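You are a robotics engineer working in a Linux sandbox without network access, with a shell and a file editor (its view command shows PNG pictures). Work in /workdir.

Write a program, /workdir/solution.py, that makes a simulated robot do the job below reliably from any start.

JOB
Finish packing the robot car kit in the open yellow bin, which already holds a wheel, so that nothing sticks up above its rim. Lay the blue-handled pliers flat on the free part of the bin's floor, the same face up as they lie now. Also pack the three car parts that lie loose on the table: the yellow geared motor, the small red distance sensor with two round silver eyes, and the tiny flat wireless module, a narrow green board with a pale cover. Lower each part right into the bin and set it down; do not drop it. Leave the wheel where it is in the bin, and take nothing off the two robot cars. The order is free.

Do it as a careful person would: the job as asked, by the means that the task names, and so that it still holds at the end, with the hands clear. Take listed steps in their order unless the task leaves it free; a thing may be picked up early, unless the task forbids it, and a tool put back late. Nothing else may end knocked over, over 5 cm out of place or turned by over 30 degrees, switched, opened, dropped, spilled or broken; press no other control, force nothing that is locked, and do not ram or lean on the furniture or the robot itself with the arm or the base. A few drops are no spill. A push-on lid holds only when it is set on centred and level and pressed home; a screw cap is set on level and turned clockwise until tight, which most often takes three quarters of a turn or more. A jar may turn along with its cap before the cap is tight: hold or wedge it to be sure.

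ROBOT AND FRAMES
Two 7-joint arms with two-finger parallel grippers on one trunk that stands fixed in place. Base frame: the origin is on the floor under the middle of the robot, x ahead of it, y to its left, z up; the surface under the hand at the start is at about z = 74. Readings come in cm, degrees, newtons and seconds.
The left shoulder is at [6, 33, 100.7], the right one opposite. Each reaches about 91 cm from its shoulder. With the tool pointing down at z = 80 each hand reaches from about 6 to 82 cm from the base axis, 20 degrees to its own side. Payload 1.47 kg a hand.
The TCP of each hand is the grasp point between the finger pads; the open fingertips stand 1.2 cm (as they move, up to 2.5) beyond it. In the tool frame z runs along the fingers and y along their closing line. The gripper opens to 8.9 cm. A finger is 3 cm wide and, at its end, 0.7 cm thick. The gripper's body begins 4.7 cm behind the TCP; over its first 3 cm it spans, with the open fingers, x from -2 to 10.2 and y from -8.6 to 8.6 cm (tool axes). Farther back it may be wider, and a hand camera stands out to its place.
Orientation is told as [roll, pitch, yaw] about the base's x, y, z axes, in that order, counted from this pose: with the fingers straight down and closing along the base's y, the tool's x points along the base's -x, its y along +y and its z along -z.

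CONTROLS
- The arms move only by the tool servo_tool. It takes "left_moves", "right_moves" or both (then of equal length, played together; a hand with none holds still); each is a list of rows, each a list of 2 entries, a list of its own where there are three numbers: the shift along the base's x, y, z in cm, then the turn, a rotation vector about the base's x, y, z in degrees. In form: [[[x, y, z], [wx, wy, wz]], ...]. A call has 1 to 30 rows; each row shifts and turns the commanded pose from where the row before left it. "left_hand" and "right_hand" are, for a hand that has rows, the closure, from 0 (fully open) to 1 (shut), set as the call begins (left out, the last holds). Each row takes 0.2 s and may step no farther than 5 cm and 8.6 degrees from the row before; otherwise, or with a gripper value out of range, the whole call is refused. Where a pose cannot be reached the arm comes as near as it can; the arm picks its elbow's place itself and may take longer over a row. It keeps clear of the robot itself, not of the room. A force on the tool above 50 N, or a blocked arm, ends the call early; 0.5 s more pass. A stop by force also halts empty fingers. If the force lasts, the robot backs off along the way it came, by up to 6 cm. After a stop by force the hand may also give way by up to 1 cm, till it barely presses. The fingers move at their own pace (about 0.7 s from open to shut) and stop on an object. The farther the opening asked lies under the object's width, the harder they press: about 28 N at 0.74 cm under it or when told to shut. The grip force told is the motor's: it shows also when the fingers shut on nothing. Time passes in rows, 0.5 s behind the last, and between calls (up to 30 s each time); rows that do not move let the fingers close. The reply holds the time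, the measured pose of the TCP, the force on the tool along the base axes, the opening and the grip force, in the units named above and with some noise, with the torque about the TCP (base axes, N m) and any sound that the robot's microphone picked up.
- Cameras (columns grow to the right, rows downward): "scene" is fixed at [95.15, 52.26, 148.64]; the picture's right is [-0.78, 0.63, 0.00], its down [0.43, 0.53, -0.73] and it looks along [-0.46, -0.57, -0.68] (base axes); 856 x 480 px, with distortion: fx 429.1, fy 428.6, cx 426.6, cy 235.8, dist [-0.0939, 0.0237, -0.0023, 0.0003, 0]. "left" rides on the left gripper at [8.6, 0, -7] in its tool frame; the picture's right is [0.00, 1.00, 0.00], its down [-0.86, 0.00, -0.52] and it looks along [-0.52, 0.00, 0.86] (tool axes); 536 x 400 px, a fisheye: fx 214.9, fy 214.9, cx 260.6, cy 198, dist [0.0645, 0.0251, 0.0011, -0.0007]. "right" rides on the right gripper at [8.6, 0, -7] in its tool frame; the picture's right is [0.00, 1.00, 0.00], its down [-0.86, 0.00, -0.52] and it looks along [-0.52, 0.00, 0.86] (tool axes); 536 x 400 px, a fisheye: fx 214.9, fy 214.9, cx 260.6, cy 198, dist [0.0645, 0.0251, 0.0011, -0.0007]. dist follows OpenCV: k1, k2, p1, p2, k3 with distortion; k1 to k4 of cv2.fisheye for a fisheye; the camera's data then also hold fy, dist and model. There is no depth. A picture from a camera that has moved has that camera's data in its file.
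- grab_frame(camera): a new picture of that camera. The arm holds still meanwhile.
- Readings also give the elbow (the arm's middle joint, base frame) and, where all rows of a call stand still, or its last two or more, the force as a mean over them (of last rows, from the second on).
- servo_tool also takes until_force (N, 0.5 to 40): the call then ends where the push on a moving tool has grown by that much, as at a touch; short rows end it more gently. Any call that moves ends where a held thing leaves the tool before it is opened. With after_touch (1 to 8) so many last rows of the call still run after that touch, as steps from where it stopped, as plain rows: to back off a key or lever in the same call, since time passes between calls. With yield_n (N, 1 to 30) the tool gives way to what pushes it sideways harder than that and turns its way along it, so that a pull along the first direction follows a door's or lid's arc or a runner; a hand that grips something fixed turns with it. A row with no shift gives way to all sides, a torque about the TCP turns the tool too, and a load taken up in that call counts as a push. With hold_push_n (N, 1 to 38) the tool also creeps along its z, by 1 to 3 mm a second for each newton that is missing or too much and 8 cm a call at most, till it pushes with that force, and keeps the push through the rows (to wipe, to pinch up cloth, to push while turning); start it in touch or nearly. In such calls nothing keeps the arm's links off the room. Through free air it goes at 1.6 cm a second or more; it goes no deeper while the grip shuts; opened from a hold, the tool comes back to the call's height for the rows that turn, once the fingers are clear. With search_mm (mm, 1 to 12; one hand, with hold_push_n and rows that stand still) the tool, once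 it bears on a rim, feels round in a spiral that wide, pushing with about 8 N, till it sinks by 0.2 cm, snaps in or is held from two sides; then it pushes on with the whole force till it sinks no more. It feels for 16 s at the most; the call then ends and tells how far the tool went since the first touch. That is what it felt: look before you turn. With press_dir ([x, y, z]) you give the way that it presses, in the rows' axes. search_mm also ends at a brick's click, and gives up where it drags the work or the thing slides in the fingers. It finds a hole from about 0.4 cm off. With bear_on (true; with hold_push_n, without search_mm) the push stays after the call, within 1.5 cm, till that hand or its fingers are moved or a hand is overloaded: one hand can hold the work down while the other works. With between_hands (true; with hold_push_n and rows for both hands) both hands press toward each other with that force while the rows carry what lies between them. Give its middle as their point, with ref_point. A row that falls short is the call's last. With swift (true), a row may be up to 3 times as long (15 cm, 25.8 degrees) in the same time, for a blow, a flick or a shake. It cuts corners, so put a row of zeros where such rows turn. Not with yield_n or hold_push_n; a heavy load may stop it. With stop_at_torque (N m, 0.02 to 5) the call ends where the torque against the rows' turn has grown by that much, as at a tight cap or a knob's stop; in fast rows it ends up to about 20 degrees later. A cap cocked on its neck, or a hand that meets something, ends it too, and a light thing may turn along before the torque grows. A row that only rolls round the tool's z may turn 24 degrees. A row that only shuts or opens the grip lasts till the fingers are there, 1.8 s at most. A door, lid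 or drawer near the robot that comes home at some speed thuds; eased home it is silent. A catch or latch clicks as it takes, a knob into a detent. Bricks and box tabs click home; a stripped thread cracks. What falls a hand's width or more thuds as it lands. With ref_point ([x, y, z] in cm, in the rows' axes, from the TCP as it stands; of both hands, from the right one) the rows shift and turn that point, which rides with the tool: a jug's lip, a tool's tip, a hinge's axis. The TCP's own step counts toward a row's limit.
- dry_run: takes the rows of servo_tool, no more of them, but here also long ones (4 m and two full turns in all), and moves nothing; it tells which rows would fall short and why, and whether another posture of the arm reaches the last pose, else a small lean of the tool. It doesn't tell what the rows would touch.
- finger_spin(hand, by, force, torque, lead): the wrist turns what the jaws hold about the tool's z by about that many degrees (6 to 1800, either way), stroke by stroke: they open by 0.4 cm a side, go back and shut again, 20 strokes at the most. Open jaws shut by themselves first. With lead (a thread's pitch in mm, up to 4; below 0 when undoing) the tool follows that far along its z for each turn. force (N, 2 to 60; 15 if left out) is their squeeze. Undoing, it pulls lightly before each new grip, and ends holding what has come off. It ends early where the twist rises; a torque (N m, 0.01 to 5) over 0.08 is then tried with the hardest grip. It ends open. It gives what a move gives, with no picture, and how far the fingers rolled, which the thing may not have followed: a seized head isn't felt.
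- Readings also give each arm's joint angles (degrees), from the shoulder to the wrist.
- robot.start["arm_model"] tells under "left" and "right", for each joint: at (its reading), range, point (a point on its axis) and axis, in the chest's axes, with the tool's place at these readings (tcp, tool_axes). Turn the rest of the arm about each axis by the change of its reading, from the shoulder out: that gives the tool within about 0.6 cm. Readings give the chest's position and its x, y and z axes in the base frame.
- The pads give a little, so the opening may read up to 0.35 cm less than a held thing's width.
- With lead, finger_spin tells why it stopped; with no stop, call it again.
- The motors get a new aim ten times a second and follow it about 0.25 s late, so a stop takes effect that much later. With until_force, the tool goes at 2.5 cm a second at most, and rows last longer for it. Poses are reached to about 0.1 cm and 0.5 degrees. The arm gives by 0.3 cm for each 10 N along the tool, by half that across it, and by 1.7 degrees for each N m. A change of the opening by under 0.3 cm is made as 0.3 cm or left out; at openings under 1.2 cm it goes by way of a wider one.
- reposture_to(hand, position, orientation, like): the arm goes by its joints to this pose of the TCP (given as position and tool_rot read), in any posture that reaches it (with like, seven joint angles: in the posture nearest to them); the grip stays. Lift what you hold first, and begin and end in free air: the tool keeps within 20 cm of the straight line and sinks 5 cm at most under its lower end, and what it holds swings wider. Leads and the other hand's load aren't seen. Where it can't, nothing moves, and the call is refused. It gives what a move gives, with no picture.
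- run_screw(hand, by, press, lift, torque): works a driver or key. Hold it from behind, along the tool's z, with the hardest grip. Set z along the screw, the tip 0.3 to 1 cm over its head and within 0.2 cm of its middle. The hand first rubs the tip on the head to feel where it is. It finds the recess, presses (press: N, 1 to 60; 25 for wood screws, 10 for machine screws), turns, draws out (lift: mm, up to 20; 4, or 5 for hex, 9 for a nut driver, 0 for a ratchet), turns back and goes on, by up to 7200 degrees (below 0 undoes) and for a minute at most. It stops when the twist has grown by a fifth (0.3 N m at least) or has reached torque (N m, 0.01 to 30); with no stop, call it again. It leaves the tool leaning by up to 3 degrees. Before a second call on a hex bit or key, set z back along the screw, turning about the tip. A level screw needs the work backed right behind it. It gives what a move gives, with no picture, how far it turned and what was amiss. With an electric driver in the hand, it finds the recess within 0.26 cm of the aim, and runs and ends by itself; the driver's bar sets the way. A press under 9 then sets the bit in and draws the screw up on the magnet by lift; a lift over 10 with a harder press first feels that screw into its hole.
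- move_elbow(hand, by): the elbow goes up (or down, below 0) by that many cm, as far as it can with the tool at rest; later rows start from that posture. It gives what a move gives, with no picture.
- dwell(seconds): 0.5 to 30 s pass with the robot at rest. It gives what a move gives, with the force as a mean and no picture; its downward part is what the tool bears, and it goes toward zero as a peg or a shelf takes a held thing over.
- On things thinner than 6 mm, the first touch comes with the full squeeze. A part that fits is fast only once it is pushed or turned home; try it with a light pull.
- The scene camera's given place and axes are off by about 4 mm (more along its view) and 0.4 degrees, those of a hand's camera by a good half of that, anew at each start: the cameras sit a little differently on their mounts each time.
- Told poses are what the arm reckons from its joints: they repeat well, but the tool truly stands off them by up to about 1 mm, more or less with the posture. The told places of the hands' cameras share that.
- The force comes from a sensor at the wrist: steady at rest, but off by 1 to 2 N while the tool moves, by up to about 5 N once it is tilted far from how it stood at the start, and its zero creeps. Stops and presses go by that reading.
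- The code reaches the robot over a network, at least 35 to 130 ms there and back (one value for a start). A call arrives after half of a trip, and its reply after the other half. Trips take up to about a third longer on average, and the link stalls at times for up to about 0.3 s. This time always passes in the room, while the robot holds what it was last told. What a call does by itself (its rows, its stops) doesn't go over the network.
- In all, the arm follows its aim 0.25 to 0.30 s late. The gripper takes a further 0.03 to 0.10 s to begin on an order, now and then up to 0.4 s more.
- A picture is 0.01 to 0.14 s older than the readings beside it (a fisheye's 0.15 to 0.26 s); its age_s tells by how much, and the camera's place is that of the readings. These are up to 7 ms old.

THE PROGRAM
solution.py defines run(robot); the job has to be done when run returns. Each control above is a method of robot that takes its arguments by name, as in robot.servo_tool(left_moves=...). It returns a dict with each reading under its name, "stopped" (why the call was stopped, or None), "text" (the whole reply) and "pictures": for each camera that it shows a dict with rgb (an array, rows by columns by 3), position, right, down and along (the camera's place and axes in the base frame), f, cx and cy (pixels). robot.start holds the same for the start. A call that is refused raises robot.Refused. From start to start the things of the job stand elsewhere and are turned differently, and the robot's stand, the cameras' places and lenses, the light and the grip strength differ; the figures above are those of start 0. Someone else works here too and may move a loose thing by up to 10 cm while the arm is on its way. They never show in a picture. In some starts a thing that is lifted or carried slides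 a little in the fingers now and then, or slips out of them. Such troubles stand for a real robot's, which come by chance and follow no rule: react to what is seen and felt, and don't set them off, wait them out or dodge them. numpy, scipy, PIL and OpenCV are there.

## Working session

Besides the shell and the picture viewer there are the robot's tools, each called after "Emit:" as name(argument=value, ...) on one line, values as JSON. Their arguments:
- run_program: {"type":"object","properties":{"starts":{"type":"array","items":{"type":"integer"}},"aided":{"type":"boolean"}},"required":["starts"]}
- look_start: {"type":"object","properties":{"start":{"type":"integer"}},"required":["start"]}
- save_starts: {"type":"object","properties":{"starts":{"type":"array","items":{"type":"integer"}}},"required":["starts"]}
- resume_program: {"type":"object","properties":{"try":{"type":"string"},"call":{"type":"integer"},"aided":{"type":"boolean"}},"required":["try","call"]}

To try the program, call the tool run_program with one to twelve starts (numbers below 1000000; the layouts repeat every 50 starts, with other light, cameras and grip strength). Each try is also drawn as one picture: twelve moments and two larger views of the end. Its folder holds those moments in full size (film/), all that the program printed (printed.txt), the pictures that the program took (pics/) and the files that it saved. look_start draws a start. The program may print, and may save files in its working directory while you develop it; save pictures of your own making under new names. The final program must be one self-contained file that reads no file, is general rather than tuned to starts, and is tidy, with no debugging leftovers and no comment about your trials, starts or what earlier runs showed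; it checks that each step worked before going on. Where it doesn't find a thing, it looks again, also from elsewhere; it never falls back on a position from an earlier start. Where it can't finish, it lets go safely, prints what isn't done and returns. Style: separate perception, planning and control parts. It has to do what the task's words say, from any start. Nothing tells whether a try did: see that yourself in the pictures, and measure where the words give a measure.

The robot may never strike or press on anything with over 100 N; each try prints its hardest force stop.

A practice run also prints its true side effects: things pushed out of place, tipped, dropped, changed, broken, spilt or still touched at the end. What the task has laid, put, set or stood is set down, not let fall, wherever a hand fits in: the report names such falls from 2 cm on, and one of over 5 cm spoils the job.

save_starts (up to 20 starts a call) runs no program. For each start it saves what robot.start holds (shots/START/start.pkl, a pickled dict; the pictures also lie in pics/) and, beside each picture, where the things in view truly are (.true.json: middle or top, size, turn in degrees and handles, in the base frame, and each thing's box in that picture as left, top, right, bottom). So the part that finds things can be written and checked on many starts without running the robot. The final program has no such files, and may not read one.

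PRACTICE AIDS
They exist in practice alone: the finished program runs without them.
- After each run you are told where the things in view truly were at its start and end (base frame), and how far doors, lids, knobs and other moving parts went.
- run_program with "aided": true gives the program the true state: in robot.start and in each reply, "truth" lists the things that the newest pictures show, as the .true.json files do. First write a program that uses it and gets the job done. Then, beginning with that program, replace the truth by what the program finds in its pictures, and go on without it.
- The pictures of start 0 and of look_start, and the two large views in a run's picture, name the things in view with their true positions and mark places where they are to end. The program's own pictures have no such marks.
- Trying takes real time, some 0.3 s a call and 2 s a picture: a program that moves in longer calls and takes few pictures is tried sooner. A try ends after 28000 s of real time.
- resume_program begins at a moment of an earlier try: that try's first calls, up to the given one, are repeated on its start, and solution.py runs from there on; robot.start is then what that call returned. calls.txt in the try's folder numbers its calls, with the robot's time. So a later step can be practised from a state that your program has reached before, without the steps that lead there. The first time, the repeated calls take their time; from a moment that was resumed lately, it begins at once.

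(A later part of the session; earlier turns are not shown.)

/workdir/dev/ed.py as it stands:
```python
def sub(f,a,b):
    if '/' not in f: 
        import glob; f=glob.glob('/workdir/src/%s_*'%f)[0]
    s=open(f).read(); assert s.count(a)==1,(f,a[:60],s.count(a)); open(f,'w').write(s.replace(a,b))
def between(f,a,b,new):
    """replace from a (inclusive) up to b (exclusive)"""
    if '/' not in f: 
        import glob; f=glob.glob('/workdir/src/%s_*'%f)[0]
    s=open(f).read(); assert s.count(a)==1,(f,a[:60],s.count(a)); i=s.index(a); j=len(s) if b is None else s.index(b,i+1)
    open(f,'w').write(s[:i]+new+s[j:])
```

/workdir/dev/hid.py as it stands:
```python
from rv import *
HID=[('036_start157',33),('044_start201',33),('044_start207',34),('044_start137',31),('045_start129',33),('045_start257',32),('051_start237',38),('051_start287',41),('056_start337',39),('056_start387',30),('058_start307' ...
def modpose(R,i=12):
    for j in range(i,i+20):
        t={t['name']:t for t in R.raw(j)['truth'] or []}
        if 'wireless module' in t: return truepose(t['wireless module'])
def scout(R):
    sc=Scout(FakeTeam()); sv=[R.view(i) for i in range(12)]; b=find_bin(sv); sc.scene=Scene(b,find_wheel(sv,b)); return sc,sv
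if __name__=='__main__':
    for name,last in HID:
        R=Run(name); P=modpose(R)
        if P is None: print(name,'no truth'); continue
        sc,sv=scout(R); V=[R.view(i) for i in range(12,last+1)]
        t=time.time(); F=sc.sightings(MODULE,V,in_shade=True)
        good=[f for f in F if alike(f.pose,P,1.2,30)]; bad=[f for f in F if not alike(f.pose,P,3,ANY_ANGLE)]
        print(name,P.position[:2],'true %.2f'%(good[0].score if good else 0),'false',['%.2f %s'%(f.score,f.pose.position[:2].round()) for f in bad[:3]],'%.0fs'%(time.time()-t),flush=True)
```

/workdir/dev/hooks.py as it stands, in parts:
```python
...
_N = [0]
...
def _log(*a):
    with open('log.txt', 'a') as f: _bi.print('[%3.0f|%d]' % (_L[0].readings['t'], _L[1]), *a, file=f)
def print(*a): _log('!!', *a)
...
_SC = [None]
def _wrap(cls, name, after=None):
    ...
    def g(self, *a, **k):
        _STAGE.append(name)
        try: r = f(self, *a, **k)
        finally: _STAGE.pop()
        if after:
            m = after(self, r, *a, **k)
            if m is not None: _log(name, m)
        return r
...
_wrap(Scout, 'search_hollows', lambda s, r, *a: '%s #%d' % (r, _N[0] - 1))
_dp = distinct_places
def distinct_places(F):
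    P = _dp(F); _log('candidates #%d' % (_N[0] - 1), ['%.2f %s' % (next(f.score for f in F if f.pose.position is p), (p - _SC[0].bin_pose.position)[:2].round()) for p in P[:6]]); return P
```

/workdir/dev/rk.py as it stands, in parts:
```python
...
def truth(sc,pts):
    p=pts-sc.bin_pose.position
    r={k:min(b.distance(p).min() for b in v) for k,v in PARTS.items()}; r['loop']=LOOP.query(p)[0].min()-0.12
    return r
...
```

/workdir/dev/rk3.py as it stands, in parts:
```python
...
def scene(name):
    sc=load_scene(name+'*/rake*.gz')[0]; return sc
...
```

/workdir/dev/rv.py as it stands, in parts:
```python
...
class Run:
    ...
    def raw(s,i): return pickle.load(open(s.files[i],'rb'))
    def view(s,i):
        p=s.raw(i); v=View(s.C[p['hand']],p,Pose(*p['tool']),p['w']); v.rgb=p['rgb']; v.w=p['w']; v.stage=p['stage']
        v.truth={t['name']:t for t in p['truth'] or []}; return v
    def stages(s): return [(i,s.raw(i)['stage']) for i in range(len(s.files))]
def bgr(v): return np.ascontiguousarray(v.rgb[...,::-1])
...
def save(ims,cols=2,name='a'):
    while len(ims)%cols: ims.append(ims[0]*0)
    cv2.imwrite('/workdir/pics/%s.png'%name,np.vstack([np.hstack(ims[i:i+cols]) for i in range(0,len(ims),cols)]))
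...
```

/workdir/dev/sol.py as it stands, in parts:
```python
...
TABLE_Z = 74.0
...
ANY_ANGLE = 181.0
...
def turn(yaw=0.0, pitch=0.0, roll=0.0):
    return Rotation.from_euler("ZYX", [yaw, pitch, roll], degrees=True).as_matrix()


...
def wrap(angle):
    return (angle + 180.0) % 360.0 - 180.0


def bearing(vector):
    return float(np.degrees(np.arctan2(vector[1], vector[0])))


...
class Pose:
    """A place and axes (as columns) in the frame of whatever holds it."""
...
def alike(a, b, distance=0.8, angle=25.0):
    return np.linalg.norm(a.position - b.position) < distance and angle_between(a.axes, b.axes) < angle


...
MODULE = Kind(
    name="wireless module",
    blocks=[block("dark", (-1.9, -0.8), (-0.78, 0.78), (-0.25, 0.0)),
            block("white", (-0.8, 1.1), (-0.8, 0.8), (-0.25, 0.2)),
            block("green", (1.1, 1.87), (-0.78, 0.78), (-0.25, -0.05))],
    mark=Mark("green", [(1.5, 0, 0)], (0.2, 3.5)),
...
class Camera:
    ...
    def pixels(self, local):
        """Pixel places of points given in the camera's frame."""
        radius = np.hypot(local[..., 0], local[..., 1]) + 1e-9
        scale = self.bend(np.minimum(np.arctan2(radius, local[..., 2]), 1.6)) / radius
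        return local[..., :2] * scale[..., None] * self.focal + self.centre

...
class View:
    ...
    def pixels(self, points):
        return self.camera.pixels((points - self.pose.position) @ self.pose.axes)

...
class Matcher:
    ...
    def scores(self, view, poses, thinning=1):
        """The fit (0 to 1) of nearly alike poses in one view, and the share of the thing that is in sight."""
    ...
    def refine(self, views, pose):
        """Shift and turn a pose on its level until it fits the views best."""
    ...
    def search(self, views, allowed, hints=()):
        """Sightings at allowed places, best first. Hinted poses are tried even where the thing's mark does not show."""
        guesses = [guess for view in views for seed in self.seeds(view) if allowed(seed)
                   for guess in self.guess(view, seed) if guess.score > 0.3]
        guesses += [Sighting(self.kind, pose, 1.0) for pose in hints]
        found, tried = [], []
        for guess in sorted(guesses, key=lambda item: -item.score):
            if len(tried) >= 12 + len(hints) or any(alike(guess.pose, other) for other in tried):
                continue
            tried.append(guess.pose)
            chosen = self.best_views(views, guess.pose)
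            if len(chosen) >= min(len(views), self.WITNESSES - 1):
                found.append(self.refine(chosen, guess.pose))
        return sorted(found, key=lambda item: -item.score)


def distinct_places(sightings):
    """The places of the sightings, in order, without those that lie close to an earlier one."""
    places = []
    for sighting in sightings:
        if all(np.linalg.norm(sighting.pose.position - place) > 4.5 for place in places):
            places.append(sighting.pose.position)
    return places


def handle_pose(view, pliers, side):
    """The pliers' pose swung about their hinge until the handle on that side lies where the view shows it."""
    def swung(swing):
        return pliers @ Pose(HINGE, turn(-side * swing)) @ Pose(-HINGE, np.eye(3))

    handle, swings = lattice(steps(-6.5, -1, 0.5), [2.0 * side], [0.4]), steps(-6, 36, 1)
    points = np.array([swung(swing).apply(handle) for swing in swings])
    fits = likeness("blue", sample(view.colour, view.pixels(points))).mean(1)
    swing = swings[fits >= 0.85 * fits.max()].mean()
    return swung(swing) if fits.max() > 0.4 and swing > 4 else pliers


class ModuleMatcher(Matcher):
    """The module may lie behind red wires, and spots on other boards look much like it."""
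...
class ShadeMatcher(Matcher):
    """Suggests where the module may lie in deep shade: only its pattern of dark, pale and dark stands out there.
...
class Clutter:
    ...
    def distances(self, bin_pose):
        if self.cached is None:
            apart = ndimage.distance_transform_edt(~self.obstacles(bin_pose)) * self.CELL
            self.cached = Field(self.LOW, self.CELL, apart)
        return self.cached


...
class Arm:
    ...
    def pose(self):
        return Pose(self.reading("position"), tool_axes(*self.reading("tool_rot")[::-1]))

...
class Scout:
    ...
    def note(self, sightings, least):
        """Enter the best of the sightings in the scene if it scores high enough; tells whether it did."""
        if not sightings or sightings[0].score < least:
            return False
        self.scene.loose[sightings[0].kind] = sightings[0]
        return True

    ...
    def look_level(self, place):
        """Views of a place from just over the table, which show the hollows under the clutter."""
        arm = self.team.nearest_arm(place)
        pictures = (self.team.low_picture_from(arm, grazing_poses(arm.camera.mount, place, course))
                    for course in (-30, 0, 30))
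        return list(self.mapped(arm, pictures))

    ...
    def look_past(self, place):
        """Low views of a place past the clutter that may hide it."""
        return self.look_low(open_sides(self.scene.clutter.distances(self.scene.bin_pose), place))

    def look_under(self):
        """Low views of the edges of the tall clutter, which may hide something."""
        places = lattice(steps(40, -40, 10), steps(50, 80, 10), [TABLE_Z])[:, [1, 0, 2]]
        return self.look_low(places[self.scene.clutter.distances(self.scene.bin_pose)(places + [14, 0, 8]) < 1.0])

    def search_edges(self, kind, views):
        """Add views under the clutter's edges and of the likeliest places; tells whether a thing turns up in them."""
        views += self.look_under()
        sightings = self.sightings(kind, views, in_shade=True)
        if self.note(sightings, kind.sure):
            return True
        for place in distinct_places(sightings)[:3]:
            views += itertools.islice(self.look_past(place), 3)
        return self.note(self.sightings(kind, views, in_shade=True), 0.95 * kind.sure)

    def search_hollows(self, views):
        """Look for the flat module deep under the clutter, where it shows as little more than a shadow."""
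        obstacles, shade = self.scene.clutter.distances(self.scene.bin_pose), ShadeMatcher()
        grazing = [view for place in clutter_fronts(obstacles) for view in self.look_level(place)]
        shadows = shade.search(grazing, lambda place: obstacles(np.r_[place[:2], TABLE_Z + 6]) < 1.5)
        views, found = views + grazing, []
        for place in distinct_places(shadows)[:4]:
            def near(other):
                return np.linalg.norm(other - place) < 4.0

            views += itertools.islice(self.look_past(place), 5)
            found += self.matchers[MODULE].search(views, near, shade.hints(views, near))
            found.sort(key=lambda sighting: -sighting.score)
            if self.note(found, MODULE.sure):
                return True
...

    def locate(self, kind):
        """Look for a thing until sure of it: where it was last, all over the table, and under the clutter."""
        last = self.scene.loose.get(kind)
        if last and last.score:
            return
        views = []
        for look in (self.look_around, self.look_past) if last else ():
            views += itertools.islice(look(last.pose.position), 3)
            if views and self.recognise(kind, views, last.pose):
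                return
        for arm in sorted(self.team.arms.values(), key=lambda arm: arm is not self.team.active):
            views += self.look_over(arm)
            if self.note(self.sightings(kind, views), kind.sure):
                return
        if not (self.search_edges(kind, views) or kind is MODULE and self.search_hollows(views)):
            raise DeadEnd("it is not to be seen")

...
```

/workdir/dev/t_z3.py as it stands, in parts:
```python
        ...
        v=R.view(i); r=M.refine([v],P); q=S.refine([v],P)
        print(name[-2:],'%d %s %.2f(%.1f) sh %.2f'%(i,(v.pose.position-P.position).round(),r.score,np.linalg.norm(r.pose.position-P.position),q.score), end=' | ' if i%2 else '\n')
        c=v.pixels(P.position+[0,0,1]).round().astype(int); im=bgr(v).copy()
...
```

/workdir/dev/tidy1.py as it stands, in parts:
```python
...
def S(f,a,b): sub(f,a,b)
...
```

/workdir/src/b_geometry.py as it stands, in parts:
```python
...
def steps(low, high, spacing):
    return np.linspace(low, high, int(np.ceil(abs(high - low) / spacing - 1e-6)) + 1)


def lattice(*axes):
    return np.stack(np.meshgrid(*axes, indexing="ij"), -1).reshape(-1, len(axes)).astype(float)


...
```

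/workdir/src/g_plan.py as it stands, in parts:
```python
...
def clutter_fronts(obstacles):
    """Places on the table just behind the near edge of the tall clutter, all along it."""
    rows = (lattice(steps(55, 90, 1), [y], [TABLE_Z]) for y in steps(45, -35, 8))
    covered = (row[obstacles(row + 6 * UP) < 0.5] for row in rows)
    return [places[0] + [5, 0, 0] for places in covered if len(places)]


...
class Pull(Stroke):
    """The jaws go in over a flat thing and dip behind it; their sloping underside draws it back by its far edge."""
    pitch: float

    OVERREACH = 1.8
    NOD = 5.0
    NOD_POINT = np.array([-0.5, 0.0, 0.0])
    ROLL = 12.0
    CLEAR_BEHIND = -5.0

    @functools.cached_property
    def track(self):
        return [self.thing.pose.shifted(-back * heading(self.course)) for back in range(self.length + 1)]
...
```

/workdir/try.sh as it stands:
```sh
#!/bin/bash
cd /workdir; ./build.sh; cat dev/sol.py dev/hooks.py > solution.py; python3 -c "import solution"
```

```bash
cd /workdir/dev && sed -n '/search #183/,/search #193/p' ../runs/070_start97/log.txt | cut -c1-200; cat > t_z5.py <<'E'
from hid import *
ims=[]
name='070_start98'
R=Run(name); P=modpose(R); M=ModuleMatcher(MODULE); S=ShadeMatcher()
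for i,s in R.stages():
    if i<18 or i>64: continue
    v=R.view(i); r=M.refine([v],P); q=S.refine([v],P)
    if q.score<0.62: continue
    print(name[-2:],s,'%d %s %.2f(%.1f) sh %.2f'%(i,(v.pose.position-P.position).round(),r.score,np.linalg.norm(r.pose.position-P.position),q.score))
    c=v.pixels(P.position+[0,0,0.3]).round().astype(int); im=bgr(v).copy()
    im=cv2.copyMakeBorder(im,100,100,100,100,0)[c[1]+75:c[1]+125,c[0]+75:c[0]+125]
    im=np.ascontiguousarray(cv2.resize(im,None,fx=5,fy=5,interpolation=cv2.INTER_CUBIC)); cv2.putText(im,'%d %.2f'%(i,r.score),(5,20),0,0.6,(255,0,255),2); ims.append(im)
save(ims,6)
E
python3 t_z5.py
```

```text
[1861|1091] search #183-185 0.78 [75.85 21.58]
[1902|1109] plan wirele left site [-1.15  0.    1.6 ] flip -1 skew 30 tilt -20 lean 0 play 1.0 strain 2.90 cost 4.49 lvl 0.4 -> [ 1. -7.] [-120.  -15.   20.]
[1921|1114] close_in #192 0.81 err [ 0.03 -0.18 -0.05] -0 tilt 0/0
[1933|1119]   setback the fingers closed to 0.0 cm in pinch
[1938|1122] !! wireless module: the fingers closed to 0.0 cm
[1951|1133] search #193-195 0.78 [75.66 21.35]
98 search 19 [-19.  13.  38.] 0.28(1.0) sh 0.63
98 search 20 [ 2. 13. 38.] 0.29(0.4) sh 0.65
98 search 23 [-40. -12.  36.] 0.32(1.3) sh 0.68
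98 search_edges 24 [-22.  16.  28.] 0.49(0.3) sh 0.65
98 search_edges 25 [-22.  -4.  20.] 0.33(0.1) sh 0.64
98 search_edges 31 [-17.  -6.  17.] 0.00(0.0) sh 0.70
98 search_edges 32 [-23.   4.  16.] 0.40(0.2) sh 0.77
98 search_edges 38 [-34.  -3.  24.] 0.32(1.2) sh 0.71
98 look_level 39 [-26.   7.  10.] 0.00(0.0) sh 0.84
98 look_level 40 [-24.   1.  10.] 0.00(0.4) sh 0.84
98 look_level 41 [-24.   9.  10.] 0.00(0.0) sh 0.80
98 look_level 42 [-24.  -3.  10.] 0.00(0.7) sh 0.78
98 look_level 43 [-23. -15.  10.] 0.00(1.2) sh 0.79
98 look_level 44 [-25.   4.  10.] 0.00(0.3) sh 0.84
98 look_level 45 [-22. -11.  10.] 0.43(0.5) sh 0.77
98 look_level 46 [-22. -25.  10.] 0.00(0.6) sh 0.65
98 look_level 48 [-23. -19.  10.] 0.00(1.2) sh 0.76
98 look_level 50 [-27. -27.  10.] 0.48(1.5) sh 0.75
98 look_level 52 [-27. -35.  10.] 0.37(0.7) sh 0.66
98 search_hollows 60 [-18.  12.  24.] 0.55(0.4) sh 0.69
98 search_hollows 61 [-21.   0.  20.] 0.41(0.1) sh 0.72
```

View /workdir/pics/a.png

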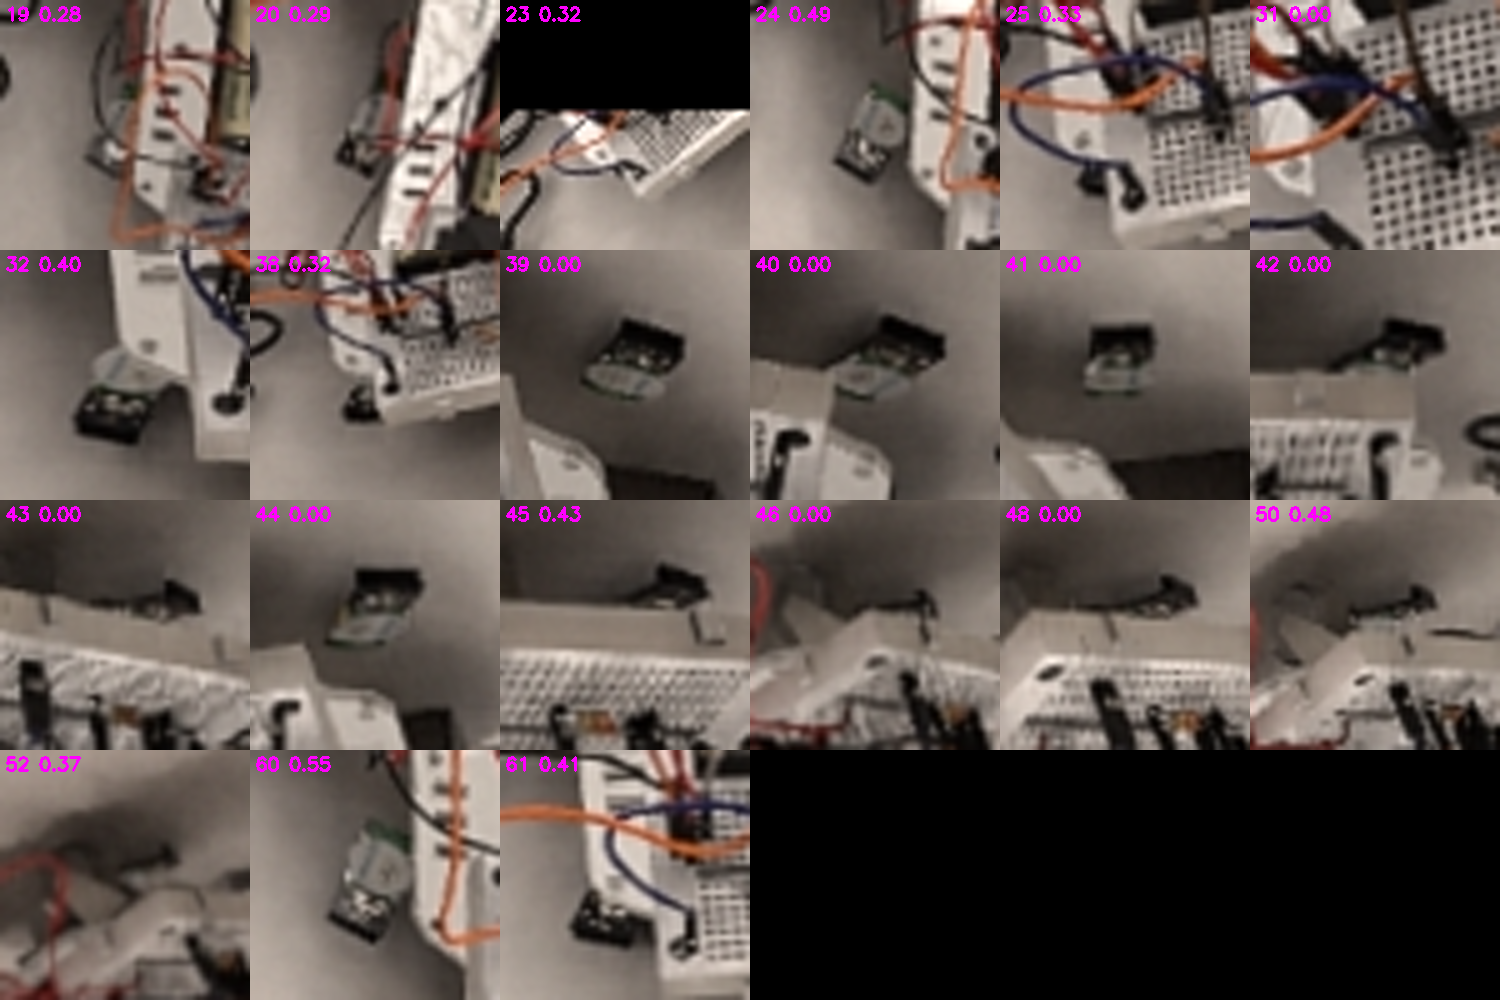

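```bash
cd /workdir/dev && cat > t_z6.py <<'E'
from hid import *
for name,last,places in (('070_start98',64,[(51,10),(51,-15),(52,16)]),('070_start97',71,[(52,9),(26,44),(51,-15)]),('068_start97',77,[(52,9),(46,17)]),('068_start98',70,[(51,9)])):
    R=Run(name); P=modpose(R); M=ModuleMatcher(MODULE); S=ShadeMatcher(); B=np.array(R.raw(20)['scene']['bin'][0])
    A=[R.view(i) for i,s in R.stages() if 12<=i<=last]
    for p in places:
        pl=B+[*p,0]; near=lambda o: np.linalg.norm(o-pl)<4; t=time.time()
        F=S.search(A,near); H=[f.pose for f in F[:4]]; H+=[Pose(h.position,turn(180)@h.axes) for h in H]
        d=lambda f:'%.2f e%.1f %.0f'%(f.score,np.linalg.norm(f.pose.position-P.position),wrap(bearing(f.pose.axes[:,0])-bearing(P.axes[:,0])))
        G=M.search(A,near,H)
        print(name[-2:],p,'shade',[d(f) for f in F[:4]],'mod',[d(f) for f in G[:2]],'%.0fs'%(time.time()-t),flush=True); t=time.time()
        H=[Pose(f.pose.position,turn(a)@f.pose.axes) for f in F[:1] for a in range(0,360,20)]
        G=M.search(A,near,H); print('     fan',[d(f) for f in G[:3]],'%.0fs'%(time.time()-t),flush=True)
E
python3 t_z6.py
```

```text
98 (51, 10) shade ['0.81 e0.4 16', '0.76 e1.4 69', '0.76 e0.7 31', '0.74 e1.0 -34'] mod ['0.43 e0.4 19', '0.35 e0.4 -26'] 3s
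     fan ['0.43 e0.4 19', '0.40 e0.6 38', '0.30 e2.4 144'] 1s
98 (51, -15) shade ['0.69 e24.6 73', '0.69 e25.0 47', '0.68 e24.3 46', '0.64 e26.7 -61'] mod ['0.35 e23.6 100', '0.35 e24.7 47'] 2s
     fan ['0.35 e23.6 100', '0.34 e24.2 80', '0.33 e24.0 75'] 1s
98 (52, 16) shade ['0.67 e6.4 -32', '0.65 e5.8 180', '0.65 e6.5 155', '0.61 e7.4 81'] mod ['0.35 e7.3 75', '0.31 e6.3 -41'] 2s
     fan ['0.32 e7.1 -3', '0.31 e6.3 -41', '0.31 e6.2 -36'] 1s
97 (52, 9) shade ['0.73 e1.1 61', '0.71 e0.1 169', '0.70 e0.6 81', '0.70 e0.2 -18'] mod ['0.42 e0.9 17', '0.34 e0.9 28'] 3s
     fan ['0.51 e0.7 14', '0.42 e0.9 17', '0.34 e0.7 139'] 1s
97 (26, 44) shade ['0.76 e42.9 176', '0.74 e43.2 175', '0.69 e42.4 -83', '0.68 e42.4 -84'] mod ['0.28 e40.5 6', '0.24 e41.8 -35'] 1s
     fan ['0.34 e42.9 145', '0.34 e43.0 149', '0.30 e41.4 72'] 1s
97 (51, -15) shade ['0.72 e24.2 82', '0.71 e24.1 86', '0.68 e23.5 120', '0.68 e25.2 -141'] mod ['0.36 e24.0 98', '0.34 e23.7 127'] 2s
     fan ['0.36 e24.0 98', '0.33 e25.2 49', '0.33 e25.2 49'] 1s
97 (52, 9) shade ['0.74 e1.0 42', '0.70 e0.4 -26', '0.69 e0.5 93', '0.69 e1.1 -139'] mod ['0.54 e0.6 0', '0.42 e0.9 21'] 4s
     fan ['0.54 e0.6 0', '0.42 e0.9 21', '0.41 e1.3 80'] 1s
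97 (46, 17) shade ['0.72 e10.0 104', '0.69 e13.3 122', '0.68 e9.9 58', '0.68 e10.4 -59'] mod ['0.46 e10.3 -67', '0.46 e11.2 -136'] 4s
     fan ['0.46 e11.2 -136', '0.45 e11.3 -158', '0.44 e10.3 -133'] 2s
98 (51, 9) shade ['0.80 e0.1 -2', '0.78 e0.2 -4', '0.75 e0.7 39', '0.68 e3.0 -132'] mod ['0.57 e0.2 -0', '0.56 e0.6 12'] 4s
     fan ['0.57 e0.2 -0', '0.56 e0.5 14', '0.29 e0.1 134'] 1s
```

```bash
cd /workdir/dev && cat > t_z6.py <<'E'
from hid import *
for name,last,places in (('070_start98',64,[(51,10),(51,-15),(52,16)]),('070_start97',71,[(52,9),(26,44),(51,-15)]),('070_start97',164,[(52,9)]),('068_start97',77,[(52,9),(46,17)]),('068_start98',70,[(51,9)])):
    R=Run(name); P=modpose(R); M=ModuleMatcher(MODULE); S=ShadeMatcher(); B=np.array(R.raw(20)['scene']['bin'][0])
    A=[R.view(i) for i,s in R.stages() if (12 if last<100 else 106)<=i<=last]
    for p in places:
        pl=B+[*p,0]; near=lambda o: np.linalg.norm(o-pl)<4; t=time.time()
        F=S.search(A,near)
        d=lambda f:'%.2f e%.1f %.0f'%(f.score,np.linalg.norm(f.pose.position-P.position),wrap(bearing(f.pose.axes[:,0])-bearing(P.axes[:,0])))
        H=[Pose(f.pose.position,turn(a)@f.pose.axes) for f in F[:1] for a in range(0,360,20)]
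        G=M.search(A,near,H); G2=M.search(A,near,[g.pose for g in G[:4]])
        # coarse: all poses about the place, mean of the best two views each
        c=F[0].pose; best=[]
        for a in range(0,360,12):
            ax=turn(a)@c.axes; Q=[Pose(c.position+s,ax) for s in lattice(steps(-1.2,1.2,.3),steps(-1.2,1.2,.3),[0])]
            sc=np.sort([M.scores(v,Q,2)[0] for v in A if np.linalg.norm(v.pose.position-c.position)<42],axis=0)[-2:].mean(0); best.append((sc.max(),Q[np.argmax(sc)]))
        best.sort(key=lambda b:-b[0]); G3=M.search(A,lambda p:False,[b[1] for b in best[:4]])
        print(name[-2:],p,'fan',d(G[0]),'| again',d(G2[0]),'| dense',d(G3[0]),'%.0fs'%(time.time()-t),flush=True)
E
python3 t_z6.py; grep -n "def alike" -A4 ../src/b_geometry.py
```

```text
98 (51, 10) fan 0.43 e0.4 19 | again 0.29 e2.6 135 | dense 0.52 e0.5 13 8s
98 (51, -15) fan 0.35 e23.6 100 | again 0.35 e23.6 100 | dense 0.35 e23.8 95 7s
98 (52, 16) fan 0.32 e7.1 -3 | again 0.32 e7.1 -3 | dense 0.38 e7.9 57 6s
97 (52, 9) fan 0.51 e0.7 14 | again 0.53 e0.6 11 | dense 0.53 e0.6 12 9s
97 (26, 44) fan 0.34 e42.9 145 | again 0.35 e43.2 155 | dense 0.35 e43.2 153 5s
97 (51, -15) fan 0.36 e24.0 98 | again 0.37 e23.9 99 | dense 0.34 e24.4 84 8s
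97 (52, 9) fan 0.59 e0.4 15 | again 0.59 e0.4 15 | dense 0.59 e0.4 15 9s
97 (52, 9) fan 0.54 e0.6 0 | again 0.54 e0.6 0 | dense 0.55 e0.6 -1 10s
97 (46, 17) fan 0.46 e11.2 -136 | again 0.46 e11.2 -136 | dense 0.48 e10.2 -72 10s
98 (51, 9) fan 0.57 e0.2 -0 | again 0.57 e0.2 -0 | dense 0.56 e0.6 12 7s
84:def alike(a, b, distance=0.8, angle=25.0):
85-    return np.linalg.norm(a.position - b.position) < distance and angle_between(a.axes, b.axes) < angle
86-
87-
88-def flat_pose(x, y, yaw, z=TABLE_Z):
```

```bash
cd /workdir/dev && cat > e9.py <<'E'
from ed import *
between('h','    def search_edges(','    def locate(','''    def search_edges(self, kind, views):
        """Add views under the clutter's edges and of the likeliest places; tells whether a thing turns up in them."""
        views += self.look_under()
        sightings = self.sightings(kind, views, in_shade=True)
        if self.note(sightings, kind.sure):
            return True
        for pose in distinct_poses(sightings)[:3]:
            views += itertools.islice(self.look_past(pose.position), 3)
        return self.note(self.sightings(kind, views, in_shade=True), 0.95 * kind.sure)

    def search_hollows(self, views):
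        """Look for the flat module deep under the clutter, where it shows as little more than a shadow."""
        obstacles = self.scene.clutter.distances(self.scene.bin_pose)
        grazing = [view for place in clutter_fronts(obstacles) for view in self.look_level(place)]
        shadows = ShadeMatcher().search(grazing, lambda place: obstacles(np.r_[place[:2], TABLE_Z + 6]) < 1.5)
        views, found = views + grazing, []
        for pose in distinct_poses(shadows)[:4]:
            views += itertools.islice(self.look_past(pose.position), 5)
            found = sorted(found + self.matchers[MODULE].comb(views, pose), key=lambda sighting: -sighting.score)
            if self.note(found, 0.95 * MODULE.sure):
                return True
        return self.note(found, self.GLIMPSED)

''')
between('d','def distinct_places(','def handle_pose(','''def distinct_poses(sightings):
    """The poses of the sightings, in order, without those that lie close to an earlier one."""
    poses = []
    for sighting in sightings:
        if not any(alike(sighting.pose, pose, 4.5, ANY_ANGLE) for pose in poses):
            poses.append(sighting.pose)
    return poses


''')
sub('d','''        return sorted(found, key=lambda item: -item.score)
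''','''        return sorted(found, key=lambda item: -item.score)

    def comb(self, views, rough):
        """Sightings close to a rough pose, at any turn. Each pose is rated by the views that suit it best."""
        rated = []
        for yaw in range(0, 360, 12):
            poses = [Pose(rough.position + shift, turn(yaw) @ rough.axes)
                     for shift in lattice(*[steps(-1.5, 1.5, 0.3)] * 2, [0])]
            scores = np.sort([self.scores(view, poses, thinning=2)[0] for view in views
                              if np.linalg.norm(view.pose.position - rough.position) < 50], axis=0)
            scores = scores[-self.WITNESSES:].mean(0)
            rated.append((scores.max(), poses[int(np.argmax(scores))]))
        rated.sort(key=lambda item: -item[0])
        return self.search(views, lambda place: False, [pose for _, pose in rated[:4]])
''')
s=open('hooks.py').read(); i=s.index('_dp = distinct_places')
s=s[:i]+'''_dp = distinct_poses
def distinct_poses(F):
    P = _dp(F); _log('candidates #%d' % (_N[0] - 1), ['%.2f %s' % (next(f.score for f in F if f.pose is p), (p.position - _SC[0].bin_pose.position)[:2].round()) for p in P[:6]]); return P
_wrap(Matcher, 'comb', lambda s, r, *a: ['%.2f' % f.score for f in r[:2]])
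'''
open('hooks.py','w').write(s)
E
python3 e9.py; cd ..; ./try.sh; cd dev; sed -n '/RAKE l u-3 tilt 40/,/search #106/p' ../runs/070_start97/log.txt | grep -v "look_level\|pushes\|^ " | cut -c1-160; grep -A3 "RAKE l u-3 tilt -13" ../runs/070_start97/log.txt | cut -c1-160;  cat > t_z7.py <<'E'
from hid import *
R=Run('070_start97'); ims=[]
for i in (103,104,105,180,181,182,192):
    v=R.view(i); print(i,v.stage,{k:(t['centre'],t['yaw'],t['tilt']) for k,t in v.truth.items() if k in('pliers','wireless module')}); im=bgr(v).copy(); cv2.putText(im,str(i),(5,20),0,0.6,(255,0,255),2); ims.append(im)
save(ims,4)
E
python3 t_z7.py
```

```text
[1008|493] !! RAKE l u-3 tilt 40 Pull [-10, 12, 8, 14, 6] from [87.9 18.5] to [76.1 20.6]
[1013|494] carry w 1.41 q [  12.   28.   -3.  116.  109.   14. -104.] elbow z 124
[1014|496]   held #104 w 1.41 err [ 0.08  0.08 -0.03] -0 tilt 14/14
[1014|496] measure_load err [-0.14  0.08 -0.03] 1 tilt 14/14
[1074|603] !! car moved max 0.0 end 0.0
[1075|605]   held #105 w 1.41 err [-0.1   0.03 -0.17] 1 tilt 10/12
[1079|606] carry w 1.41 q [  21.   31.   -7.  111.  134.   16. -127.] elbow z 123
[1087|609] lower True early -0.02 at [31.02  8.83  2.97] [174.  48.  15.] F [ 0.1 -1.2 -0.6] w 1.36
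[1089|611] put_on_table 
[1089|611] let_go 
[1238|715] candidates #130 ['0.42 [47. 20.]', '0.39 [ 49. -31.]', '0.38 [72. 10.]', '0.37 [67. 18.]', '0.36 [ 43. -25.]', '0.36 [ 53. -64.]']
[1332|763] search_edges False #139
[1554|864] candidates #159 ['0.74 [52.  9.]', '0.69 [ 51. -15.]', '0.64 [50.  5.]', '0.63 [ 49. -45.]', '0.63 [54. 16.]', '0.55 [53. -3.]']
[1600|890] search_hollows True #164
[1600|890] search #106-164 0.59 [87.66 18.49]
[1764|964] !! RAKE l u-3 tilt -13 Pull [-15, 12, 8, 13, 6] from [87.7 18.5] to [76.1 21.6]
[1770|965] carry w 1.41 q [  15.   31.   -2.  107.  -23.   31. -160.] elbow z 123
[1771|967]   held #181 w 1.41 err [ 0.12 -0.33  0.11] -2 tilt 14/14
[1771|967] measure_load err [ 0.08 -0.37  0.11] -2 tilt 14/14
103 close_in {'pliers': ([67.2, 21.0, 74.8], -11.0, 1), 'wireless module': ([87.3, 18.6, 74.3], -76.0, 0)}
104 measure_load {'pliers': ([68.4, 21.0, 78.4], -10.0, 14), 'wireless module': ([87.3, 18.6, 74.3], -76.0, 0)}
105  {'pliers': ([64.5, 21.8, 77.7], -11.0, 10), 'wireless module': ([86.9, 18.6, 74.3], -75.0, 0)}
180 close_in {'pliers': ([70.0, 14.8, 74.8], -13.0, 1), 'wireless module': ([86.9, 18.6, 74.3], -75.0, 0)}
181 measure_load {'pliers': ([69.5, 22.8, 78.3], -13.0, 14), 'wireless module': ([86.9, 18.6, 74.3], -75.0, 0)}
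182  {'pliers': ([64.7, 24.2, 77.4], -14.0, 10), 'wireless module': ([75.7, 21.5, 74.3], -81.0, 0)}
192 close_in {'pliers': ([68.5, 15.2, 74.8], -12.0, 1), 'wireless module': ([75.7, 21.5, 74.3], -81.0, 0)}
```

View /workdir/pics/a.png

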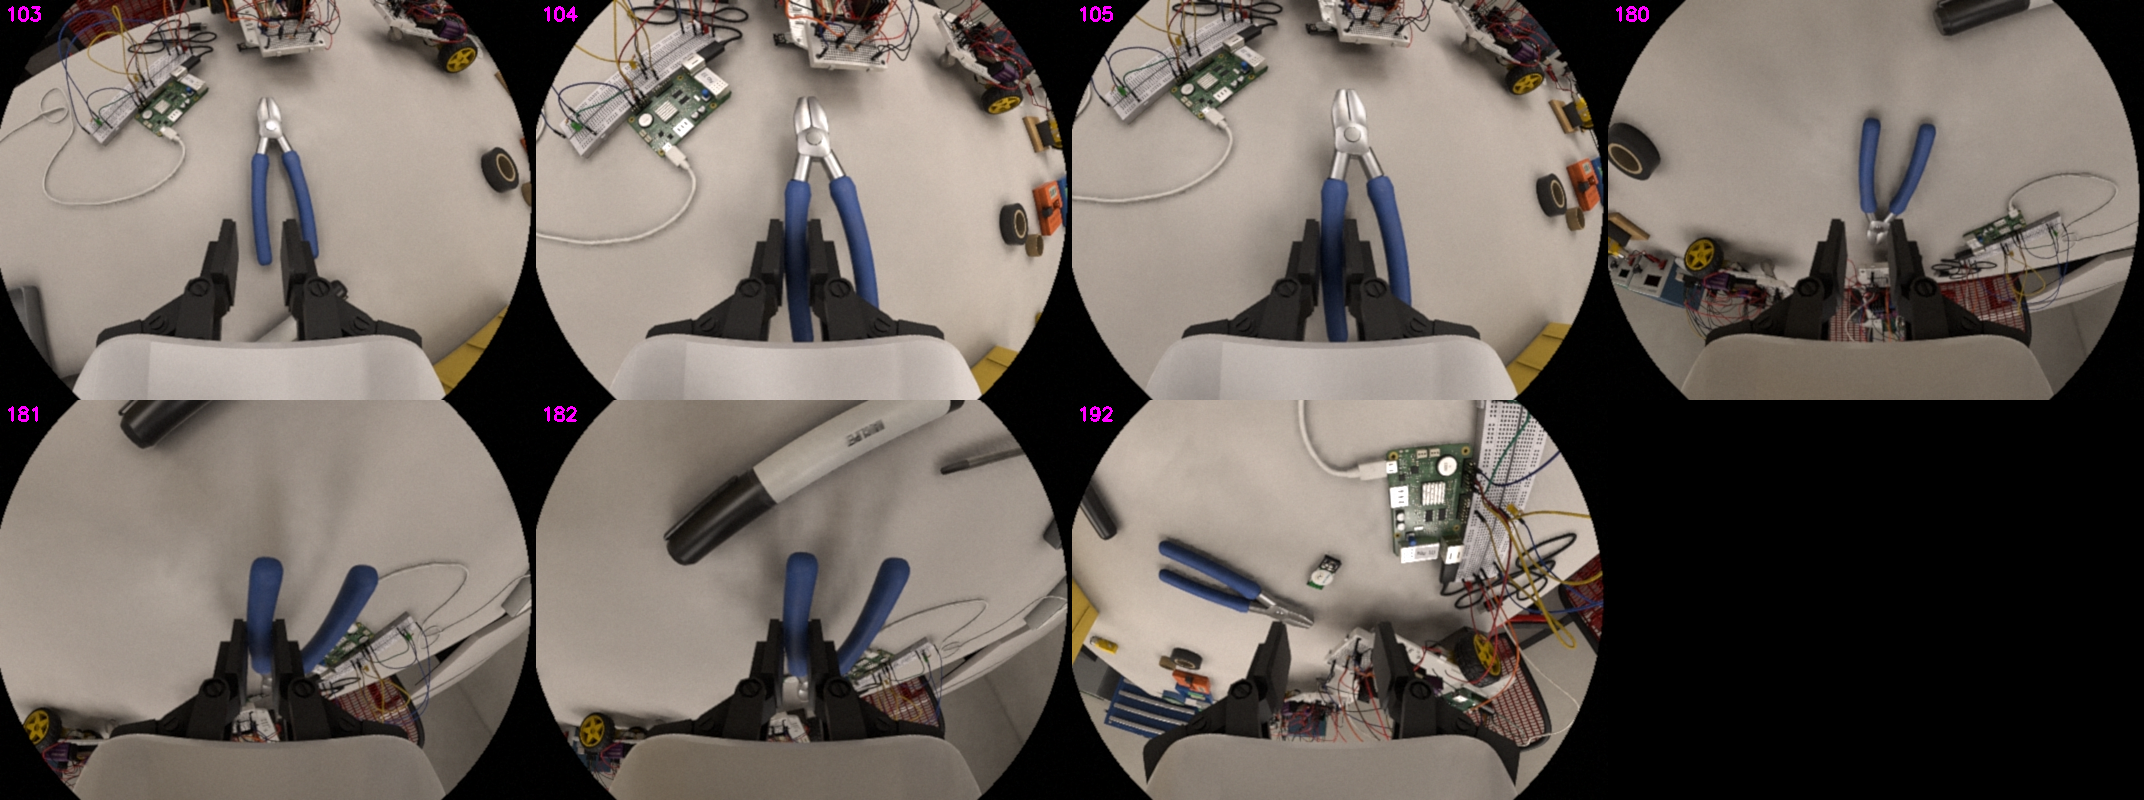

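```bash
cd /workdir && sed -i 's/    OVERREACH = 1.8/    OVERREACH = 1.5/' src/g_plan.py && ./try.sh
```

```text
(no output)
```

Emit:
run_program(starts=[98,148,147,140], aided=true)

```text
start 98: the program ran to its end; ended at 1351 s after 700 calls; force stops 0; side effects: none; picture: runs/071_start98/film.png
truly, at the start (base frame, cm): pliers middle [52.8, 9.0, 74.8], turned 178.0 degrees; parts bin top [31.0, 15.0, 74.4], turned 0.0 degrees; wireless module middle [81.8, 24.3, 74.3], turned -10.0 degrees; parts bin middle [31.0, 15.0, 80.2], turned 0.0 degrees; geared motor middle [37.2, -6.6, 75.1], turned -135.0 degrees; distance sensor middle [62.1, -18.5, 74.9], turned -79.0 degrees; spare wheel middle [34.4, 20.5, 75.6], turned -90.0 degrees; marker pen middle [48.0, 31.0, 74.9], turned -70.0 degrees; empty tape core middle [48.5, -10.5, 74.9], turned -90.0 degrees; tester plunger middle [52.5, -17.3, 75.9], slid to -0.0 (shut 0.0, open 0.8); insulating tape middle [54.0, -4.0, 74.9], turned -90.0 degrees; battery tester middle [52.5, -21.5, 75.3], turned -90.0 degrees
truly, at the end (base frame, cm): pliers middle [27.4, 13.3, 75.2], turned -85.0 degrees; parts bin top [31.0, 15.0, 74.4], turned 0.0 degrees; wireless module middle [34.0, 6.7, 74.7], turned 67.0 degrees; parts bin middle [31.0, 15.0, 80.2], turned 0.0 degrees; geared motor middle [34.4, 14.0, 75.5], turned 137.0 degrees; distance sensor middle [33.2, 8.1, 75.5], turned 57.0 degrees; sponge middle [38.5, -59.0, 75.6]; cross screwdriver middle [47.5, 48.0, 75.5], turned -78.0 degrees; alkaline battery middle [50.5, -45.4, 75.1], turned 0.0 degrees; rechargeable battery middle [50.5, -40.0, 75.1], turned 0.0 degrees; alkaline battery middle [51.1, -42.7, 75.1], turned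 0.0 degrees; blue battery tray middle [50.5, -40.0, 75.1], turned -90.0 degrees; rechargeable battery middle [51.1, -37.3, 75.1], turned 0.0 degrees; spare wheel middle [34.4, 20.5, 75.6], turned -90.0 degrees; rechargeable battery middle [50.5, -34.6, 75.1], turned 0.0 degrees; marker pen middle [48.0, 31.0, 74.9], turned -70.0 degrees
truly, parts that move: tester plunger slides from 0 (shut) to 8 (open) mm: -0 at the start, -0 to -0 on the way, -0 at the end; test wheel turns from 0 (shut) to 360 (open) degrees: -0 at the start, -0 to -0 on the way, -0 at the end; voltage dial turns from 0 (shut) to 270 (open) degrees: 0 at the start, 0 to 0 on the way, 0 at the end; supply switch turns from -12 (shut) to 12 (open) degrees: -12 at the start, -12 to -12 on the way, -12 at the end; station switch turns from -12 (shut) to 12 (open) degrees: -12 at the start, -12 to -12 on the way, -12 at the end; temperature dial turns from 0 (shut) to 270 (open) degrees: 0 at the start, 0 to 0 on the way, 0 at the end; caster wheel turns from 0 (shut) to 360 (open) degrees: 2.8 at the start, -20.6 to 3 on the way, 1.7 at the end; upload button slides from 0 (shut) to 1 (open) mm: -0 at the start, -0 to -0 on the way, -0 at the end

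start 148: the program ran to its end; ended at 885 s after 513 calls; force stops 0; side effects: none; picture: runs/071_start148/film.png
truly, at the start (base frame, cm): pliers middle [52.8, 9.0, 74.8], turned 178.0 degrees; parts bin top [31.0, 15.0, 74.4], turned 0.0 degrees; wireless module middle [81.8, 24.3, 74.3], turned -10.0 degrees; parts bin middle [31.0, 15.0, 80.2], turned 0.0 degrees; geared motor middle [37.2, -6.6, 75.1], turned -135.0 degrees; distance sensor middle [62.1, -18.5, 74.9], turned -79.0 degrees; spare wheel middle [34.4, 20.5, 75.6], turned -90.0 degrees; marker pen middle [48.0, 31.0, 74.9], turned -70.0 degrees; empty tape core middle [48.5, -10.5, 74.9], turned -90.0 degrees; tester plunger middle [52.5, -17.3, 75.9], slid to -0.0 (shut 0.0, open 0.8); insulating tape middle [54.0, -4.0, 74.9], turned -90.0 degrees; cross screwdriver middle [47.5, 48.0, 75.5], turned -78.0 degrees; battery tester middle [52.5, -21.5, 75.3], turned -90.0 degrees
truly, at the end (base frame, cm): pliers middle [29.0, 13.5, 75.2], turned 85.0 degrees; parts bin top [31.0, 15.0, 74.4], turned 0.0 degrees; wireless module middle [34.8, 7.0, 74.7], turned -2.0 degrees; parts bin middle [31.0, 15.0, 80.2], turned 0.0 degrees; geared motor middle [34.4, 13.8, 75.5], turned 138.0 degrees; distance sensor middle [34.6, 8.1, 75.6], turned 2.0 degrees; sponge middle [38.5, -59.0, 75.6]; cross screwdriver middle [47.5, 48.0, 75.5], turned -78.0 degrees; alkaline battery middle [50.5, -45.4, 75.1], turned 0.0 degrees; rechargeable battery middle [50.5, -40.0, 75.1], turned 0.0 degrees; alkaline battery middle [51.1, -42.7, 75.1], turned 0.0 degrees; blue battery tray middle [50.5, -40.0, 75.1], turned -90.0 degrees; rechargeable battery middle [51.1, -37.3,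 75.1], turned 0.0 degrees; spare wheel middle [34.4, 20.5, 75.6], turned -90.0 degrees; rechargeable battery middle [50.5, -34.6, 75.1], turned 0.0 degrees; marker pen middle [48.0, 31.0, 74.9], turned -70.0 degrees
truly, parts that move: tester plunger slides from 0 (shut) to 8 (open) mm: -0 at the start, -0 to -0 on the way, -0 at the end; test wheel turns from 0 (shut) to 360 (open) degrees: -0 at the start, -0 to -0 on the way, -0 at the end; voltage dial turns from 0 (shut) to 270 (open) degrees: 0 at the start, 0 to 0 on the way, 0 at the end; supply switch turns from -12 (shut) to 12 (open) degrees: -12 at the start, -12 to -12 on the way, -12 at the end; station switch turns from -12 (shut) to 12 (open) degrees: -12 at the start, -12 to -12 on the way, -12 at the end; upload button slides from 0 (shut) to 1 (open) mm: -0 at the start, -0 to -0 on the way, -0 at the end; drive wheel turns from 0 (shut) to 360 (open) degrees: -0 at the start, -0 to -0 on the way, -0 at the end; run button slides from 0 (shut) to 2 (open) mm: -0 at the start, -0 to -0 on the way, -0 at the end

start 147: the program ran to its end; ended at 1648 s after 952 calls; force stops 0; side effects: none; picture: runs/071_start147/film.png
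truly, at the start (base frame, cm): pliers middle [57.7, 13.3, 74.8], turned -2.0 degrees; parts bin top [36.0, 10.0, 74.4], turned 0.0 degrees; wireless module middle [87.3, 18.6, 74.3], turned -76.0 degrees; parts bin middle [36.0, 10.0, 80.2], turned 0.0 degrees; geared motor middle [36.9, -15.9, 75.1], turned -96.0 degrees; distance sensor middle [72.2, 8.3, 74.9], turned -46.0 degrees; spare wheel middle [39.4, 15.5, 75.6], turned -90.0 degrees; marker pen middle [53.0, 26.0, 74.9], turned -70.0 degrees; cross screwdriver middle [52.5, 43.0, 75.5], turned -78.0 degrees; empty tape core middle [53.5, -15.5, 74.9], turned -90.0 degrees; insulating tape middle [59.0, -9.0, 74.9], turned -90.0 degrees; tester plunger middle [57.5, -22.3, 75.9], slid to -0.0 (shut 0.0, open 0.8)
truly, at the end (base frame, cm): pliers middle [33.4, 8.4, 75.2], turned 95.0 degrees; parts bin top [36.0, 10.0, 74.4], turned 0.0 degrees; wireless module middle [38.8, 1.4, 74.7], turned 75.0 degrees; parts bin middle [36.0, 10.0, 80.2], turned 0.0 degrees; geared motor middle [38.5, 9.1, 75.5], turned -100.0 degrees; distance sensor middle [39.7, 5.6, 75.3], turned -5.0 degrees; sponge middle [43.5, -64.0, 75.6]; cross screwdriver middle [52.5, 43.0, 75.5], turned -78.0 degrees; rechargeable battery middle [55.5, -45.0, 75.1], turned 0.0 degrees; alkaline battery middle [55.5, -50.4, 75.1], turned 0.0 degrees; rechargeable battery middle [55.5, -39.6, 75.1], turned 0.0 degrees; alkaline battery middle [56.1, -47.7, 75.1], turned 0.0 degrees; rechargeable battery middle [56.1, -42.3, 75.1], turned 0.0 degrees; blue battery tray middle [55.5, -45.0, 75.1], turned -90.0 degrees
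truly, parts that move: tester plunger slides from 0 (shut) to 8 (open) mm: -0 at the start, -0 to -0 on the way, -0 at the end; kitchen scale tare button slides from 0 (shut) to 2 (open) mm: -0 at the start, -0 to -0 on the way, -0 at the end; test wheel turns from 0 (shut) to 360 (open) degrees: -0 at the start, -0 to -0 on the way, -0 at the end; voltage dial turns from 0 (shut) to 270 (open) degrees: 0 at the start, 0 to 0 on the way, 0 at the end; supply switch turns from -12 (shut) to 12 (open) degrees: -12 at the start, -12 to -12 on the way, -12 at the end; upload button slides from 0 (shut) to 1 (open) mm: -0 at the start, -0 to -0 on the way, -0 at the end; caster wheel turns from 0 (shut) to 360 (open) degrees: 2.8 at the start, -4.7 to 2.8 on the way, 1.6 at the end; drive wheel turns from 0 (shut) to 360 (open) degrees: -0 at the start, -0 to -0 on the way, -0 at the end

start 140: the program ran to its end; ended at 2115 s after 1398 calls; force stops 0; side effects: none; picture: runs/071_start140/film.png
truly, at the start (base frame, cm): pliers middle [50.1, 9.8, 74.8], turned -149.0 degrees; parts bin top [31.0, 15.0, 74.4], turned 0.0 degrees; wireless module middle [81.6, 16.1, 74.3], turned 103.0 degrees; parts bin middle [31.0, 15.0, 80.2], turned 0.0 degrees; geared motor middle [36.5, -25.3, 75.1], turned 125.0 degrees; distance sensor middle [64.5, 12.3, 74.9], turned -13.0 degrees; marker pen middle [48.0, 31.0, 74.9], turned -70.0 degrees; cross screwdriver middle [47.5, 48.0, 75.5], turned -78.0 degrees; empty tape core middle [48.5, -10.5, 74.9], turned -90.0 degrees; jumper wire middle [77.1, 37.7, 81.0]; tester plunger middle [52.5, -17.3, 75.9], slid to -0.0 (shut 0.0, open 0.8); computer power plug middle [70.1, 36.3, 74.4], turned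 -54.0 degrees; jumper wire middle [75.2, 42.3, 78.1]; jumper wire middle [74.6, 41.1, 77.4]; jumper wire middle [79.2, 40.7, 81.2]; jumper wire middle [78.6, 39.5, 80.2]
truly, at the end (base frame, cm): pliers middle [27.4, 13.3, 75.2], turned -85.0 degrees; parts bin top [31.0, 15.0, 74.4], turned 0.0 degrees; wireless module middle [33.1, 7.1, 74.7], turned 75.0 degrees; parts bin middle [31.0, 15.0, 80.2], turned 0.0 degrees; geared motor middle [34.6, 14.4, 75.5], turned 90.0 degrees; distance sensor middle [34.7, 10.9, 75.3], turned -4.0 degrees; sponge middle [38.5, -59.0, 75.6]; cross screwdriver middle [47.5, 48.0, 75.5], turned -78.0 degrees; alkaline battery middle [50.5, -45.4, 75.1], turned 0.0 degrees; rechargeable battery middle [50.5, -40.0, 75.1], turned 0.0 degrees; alkaline battery middle [51.1, -42.7, 75.1], turned 0.0 degrees; blue battery tray middle [50.5, -40.0, 75.1], turned -90.0 degrees; rechargeable battery middle [51.1, -37.3, 75.1], turned 0.0 degrees; spare wheel middle [34.4, 20.5, 75.6], turned -90.0 degrees; rechargeable battery middle [50.5, -34.6, 75.1], turned 0.0 degrees; marker pen middle [48.0, 31.0, 74.9], turned -70.0 degrees
truly, parts that move: tester plunger slides from 0 (shut) to 8 (open) mm: -0 at the start, -0 to -0 on the way, -0 at the end; test wheel turns from 0 (shut) to 360 (open) degrees: -0 at the start, -0 to -0 on the way, -0 at the end; voltage dial turns from 0 (shut) to 270 (open) degrees: 0 at the start, 0 to 0 on the way, 0 at the end; supply switch turns from -12 (shut) to 12 (open) degrees: -12 at the start, -12 to -12 on the way, -12 at the end; station switch turns from -12 (shut) to 12 (open) degrees: -12 at the start, -12 to -12 on the way, -12 at the end; temperature dial turns from 0 (shut) to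 270 (open) degrees: 0 at the start, 0 to 0 on the way, 0 at the end; upload button slides from 0 (shut) to 1 (open) mm: -0 at the start, -0 to -0 on the way, -0 at the end; drive wheel turns from 0 (shut) to 360 (open) degrees: -0 at the start, -0 to -0 on the way, -0 at the end
```

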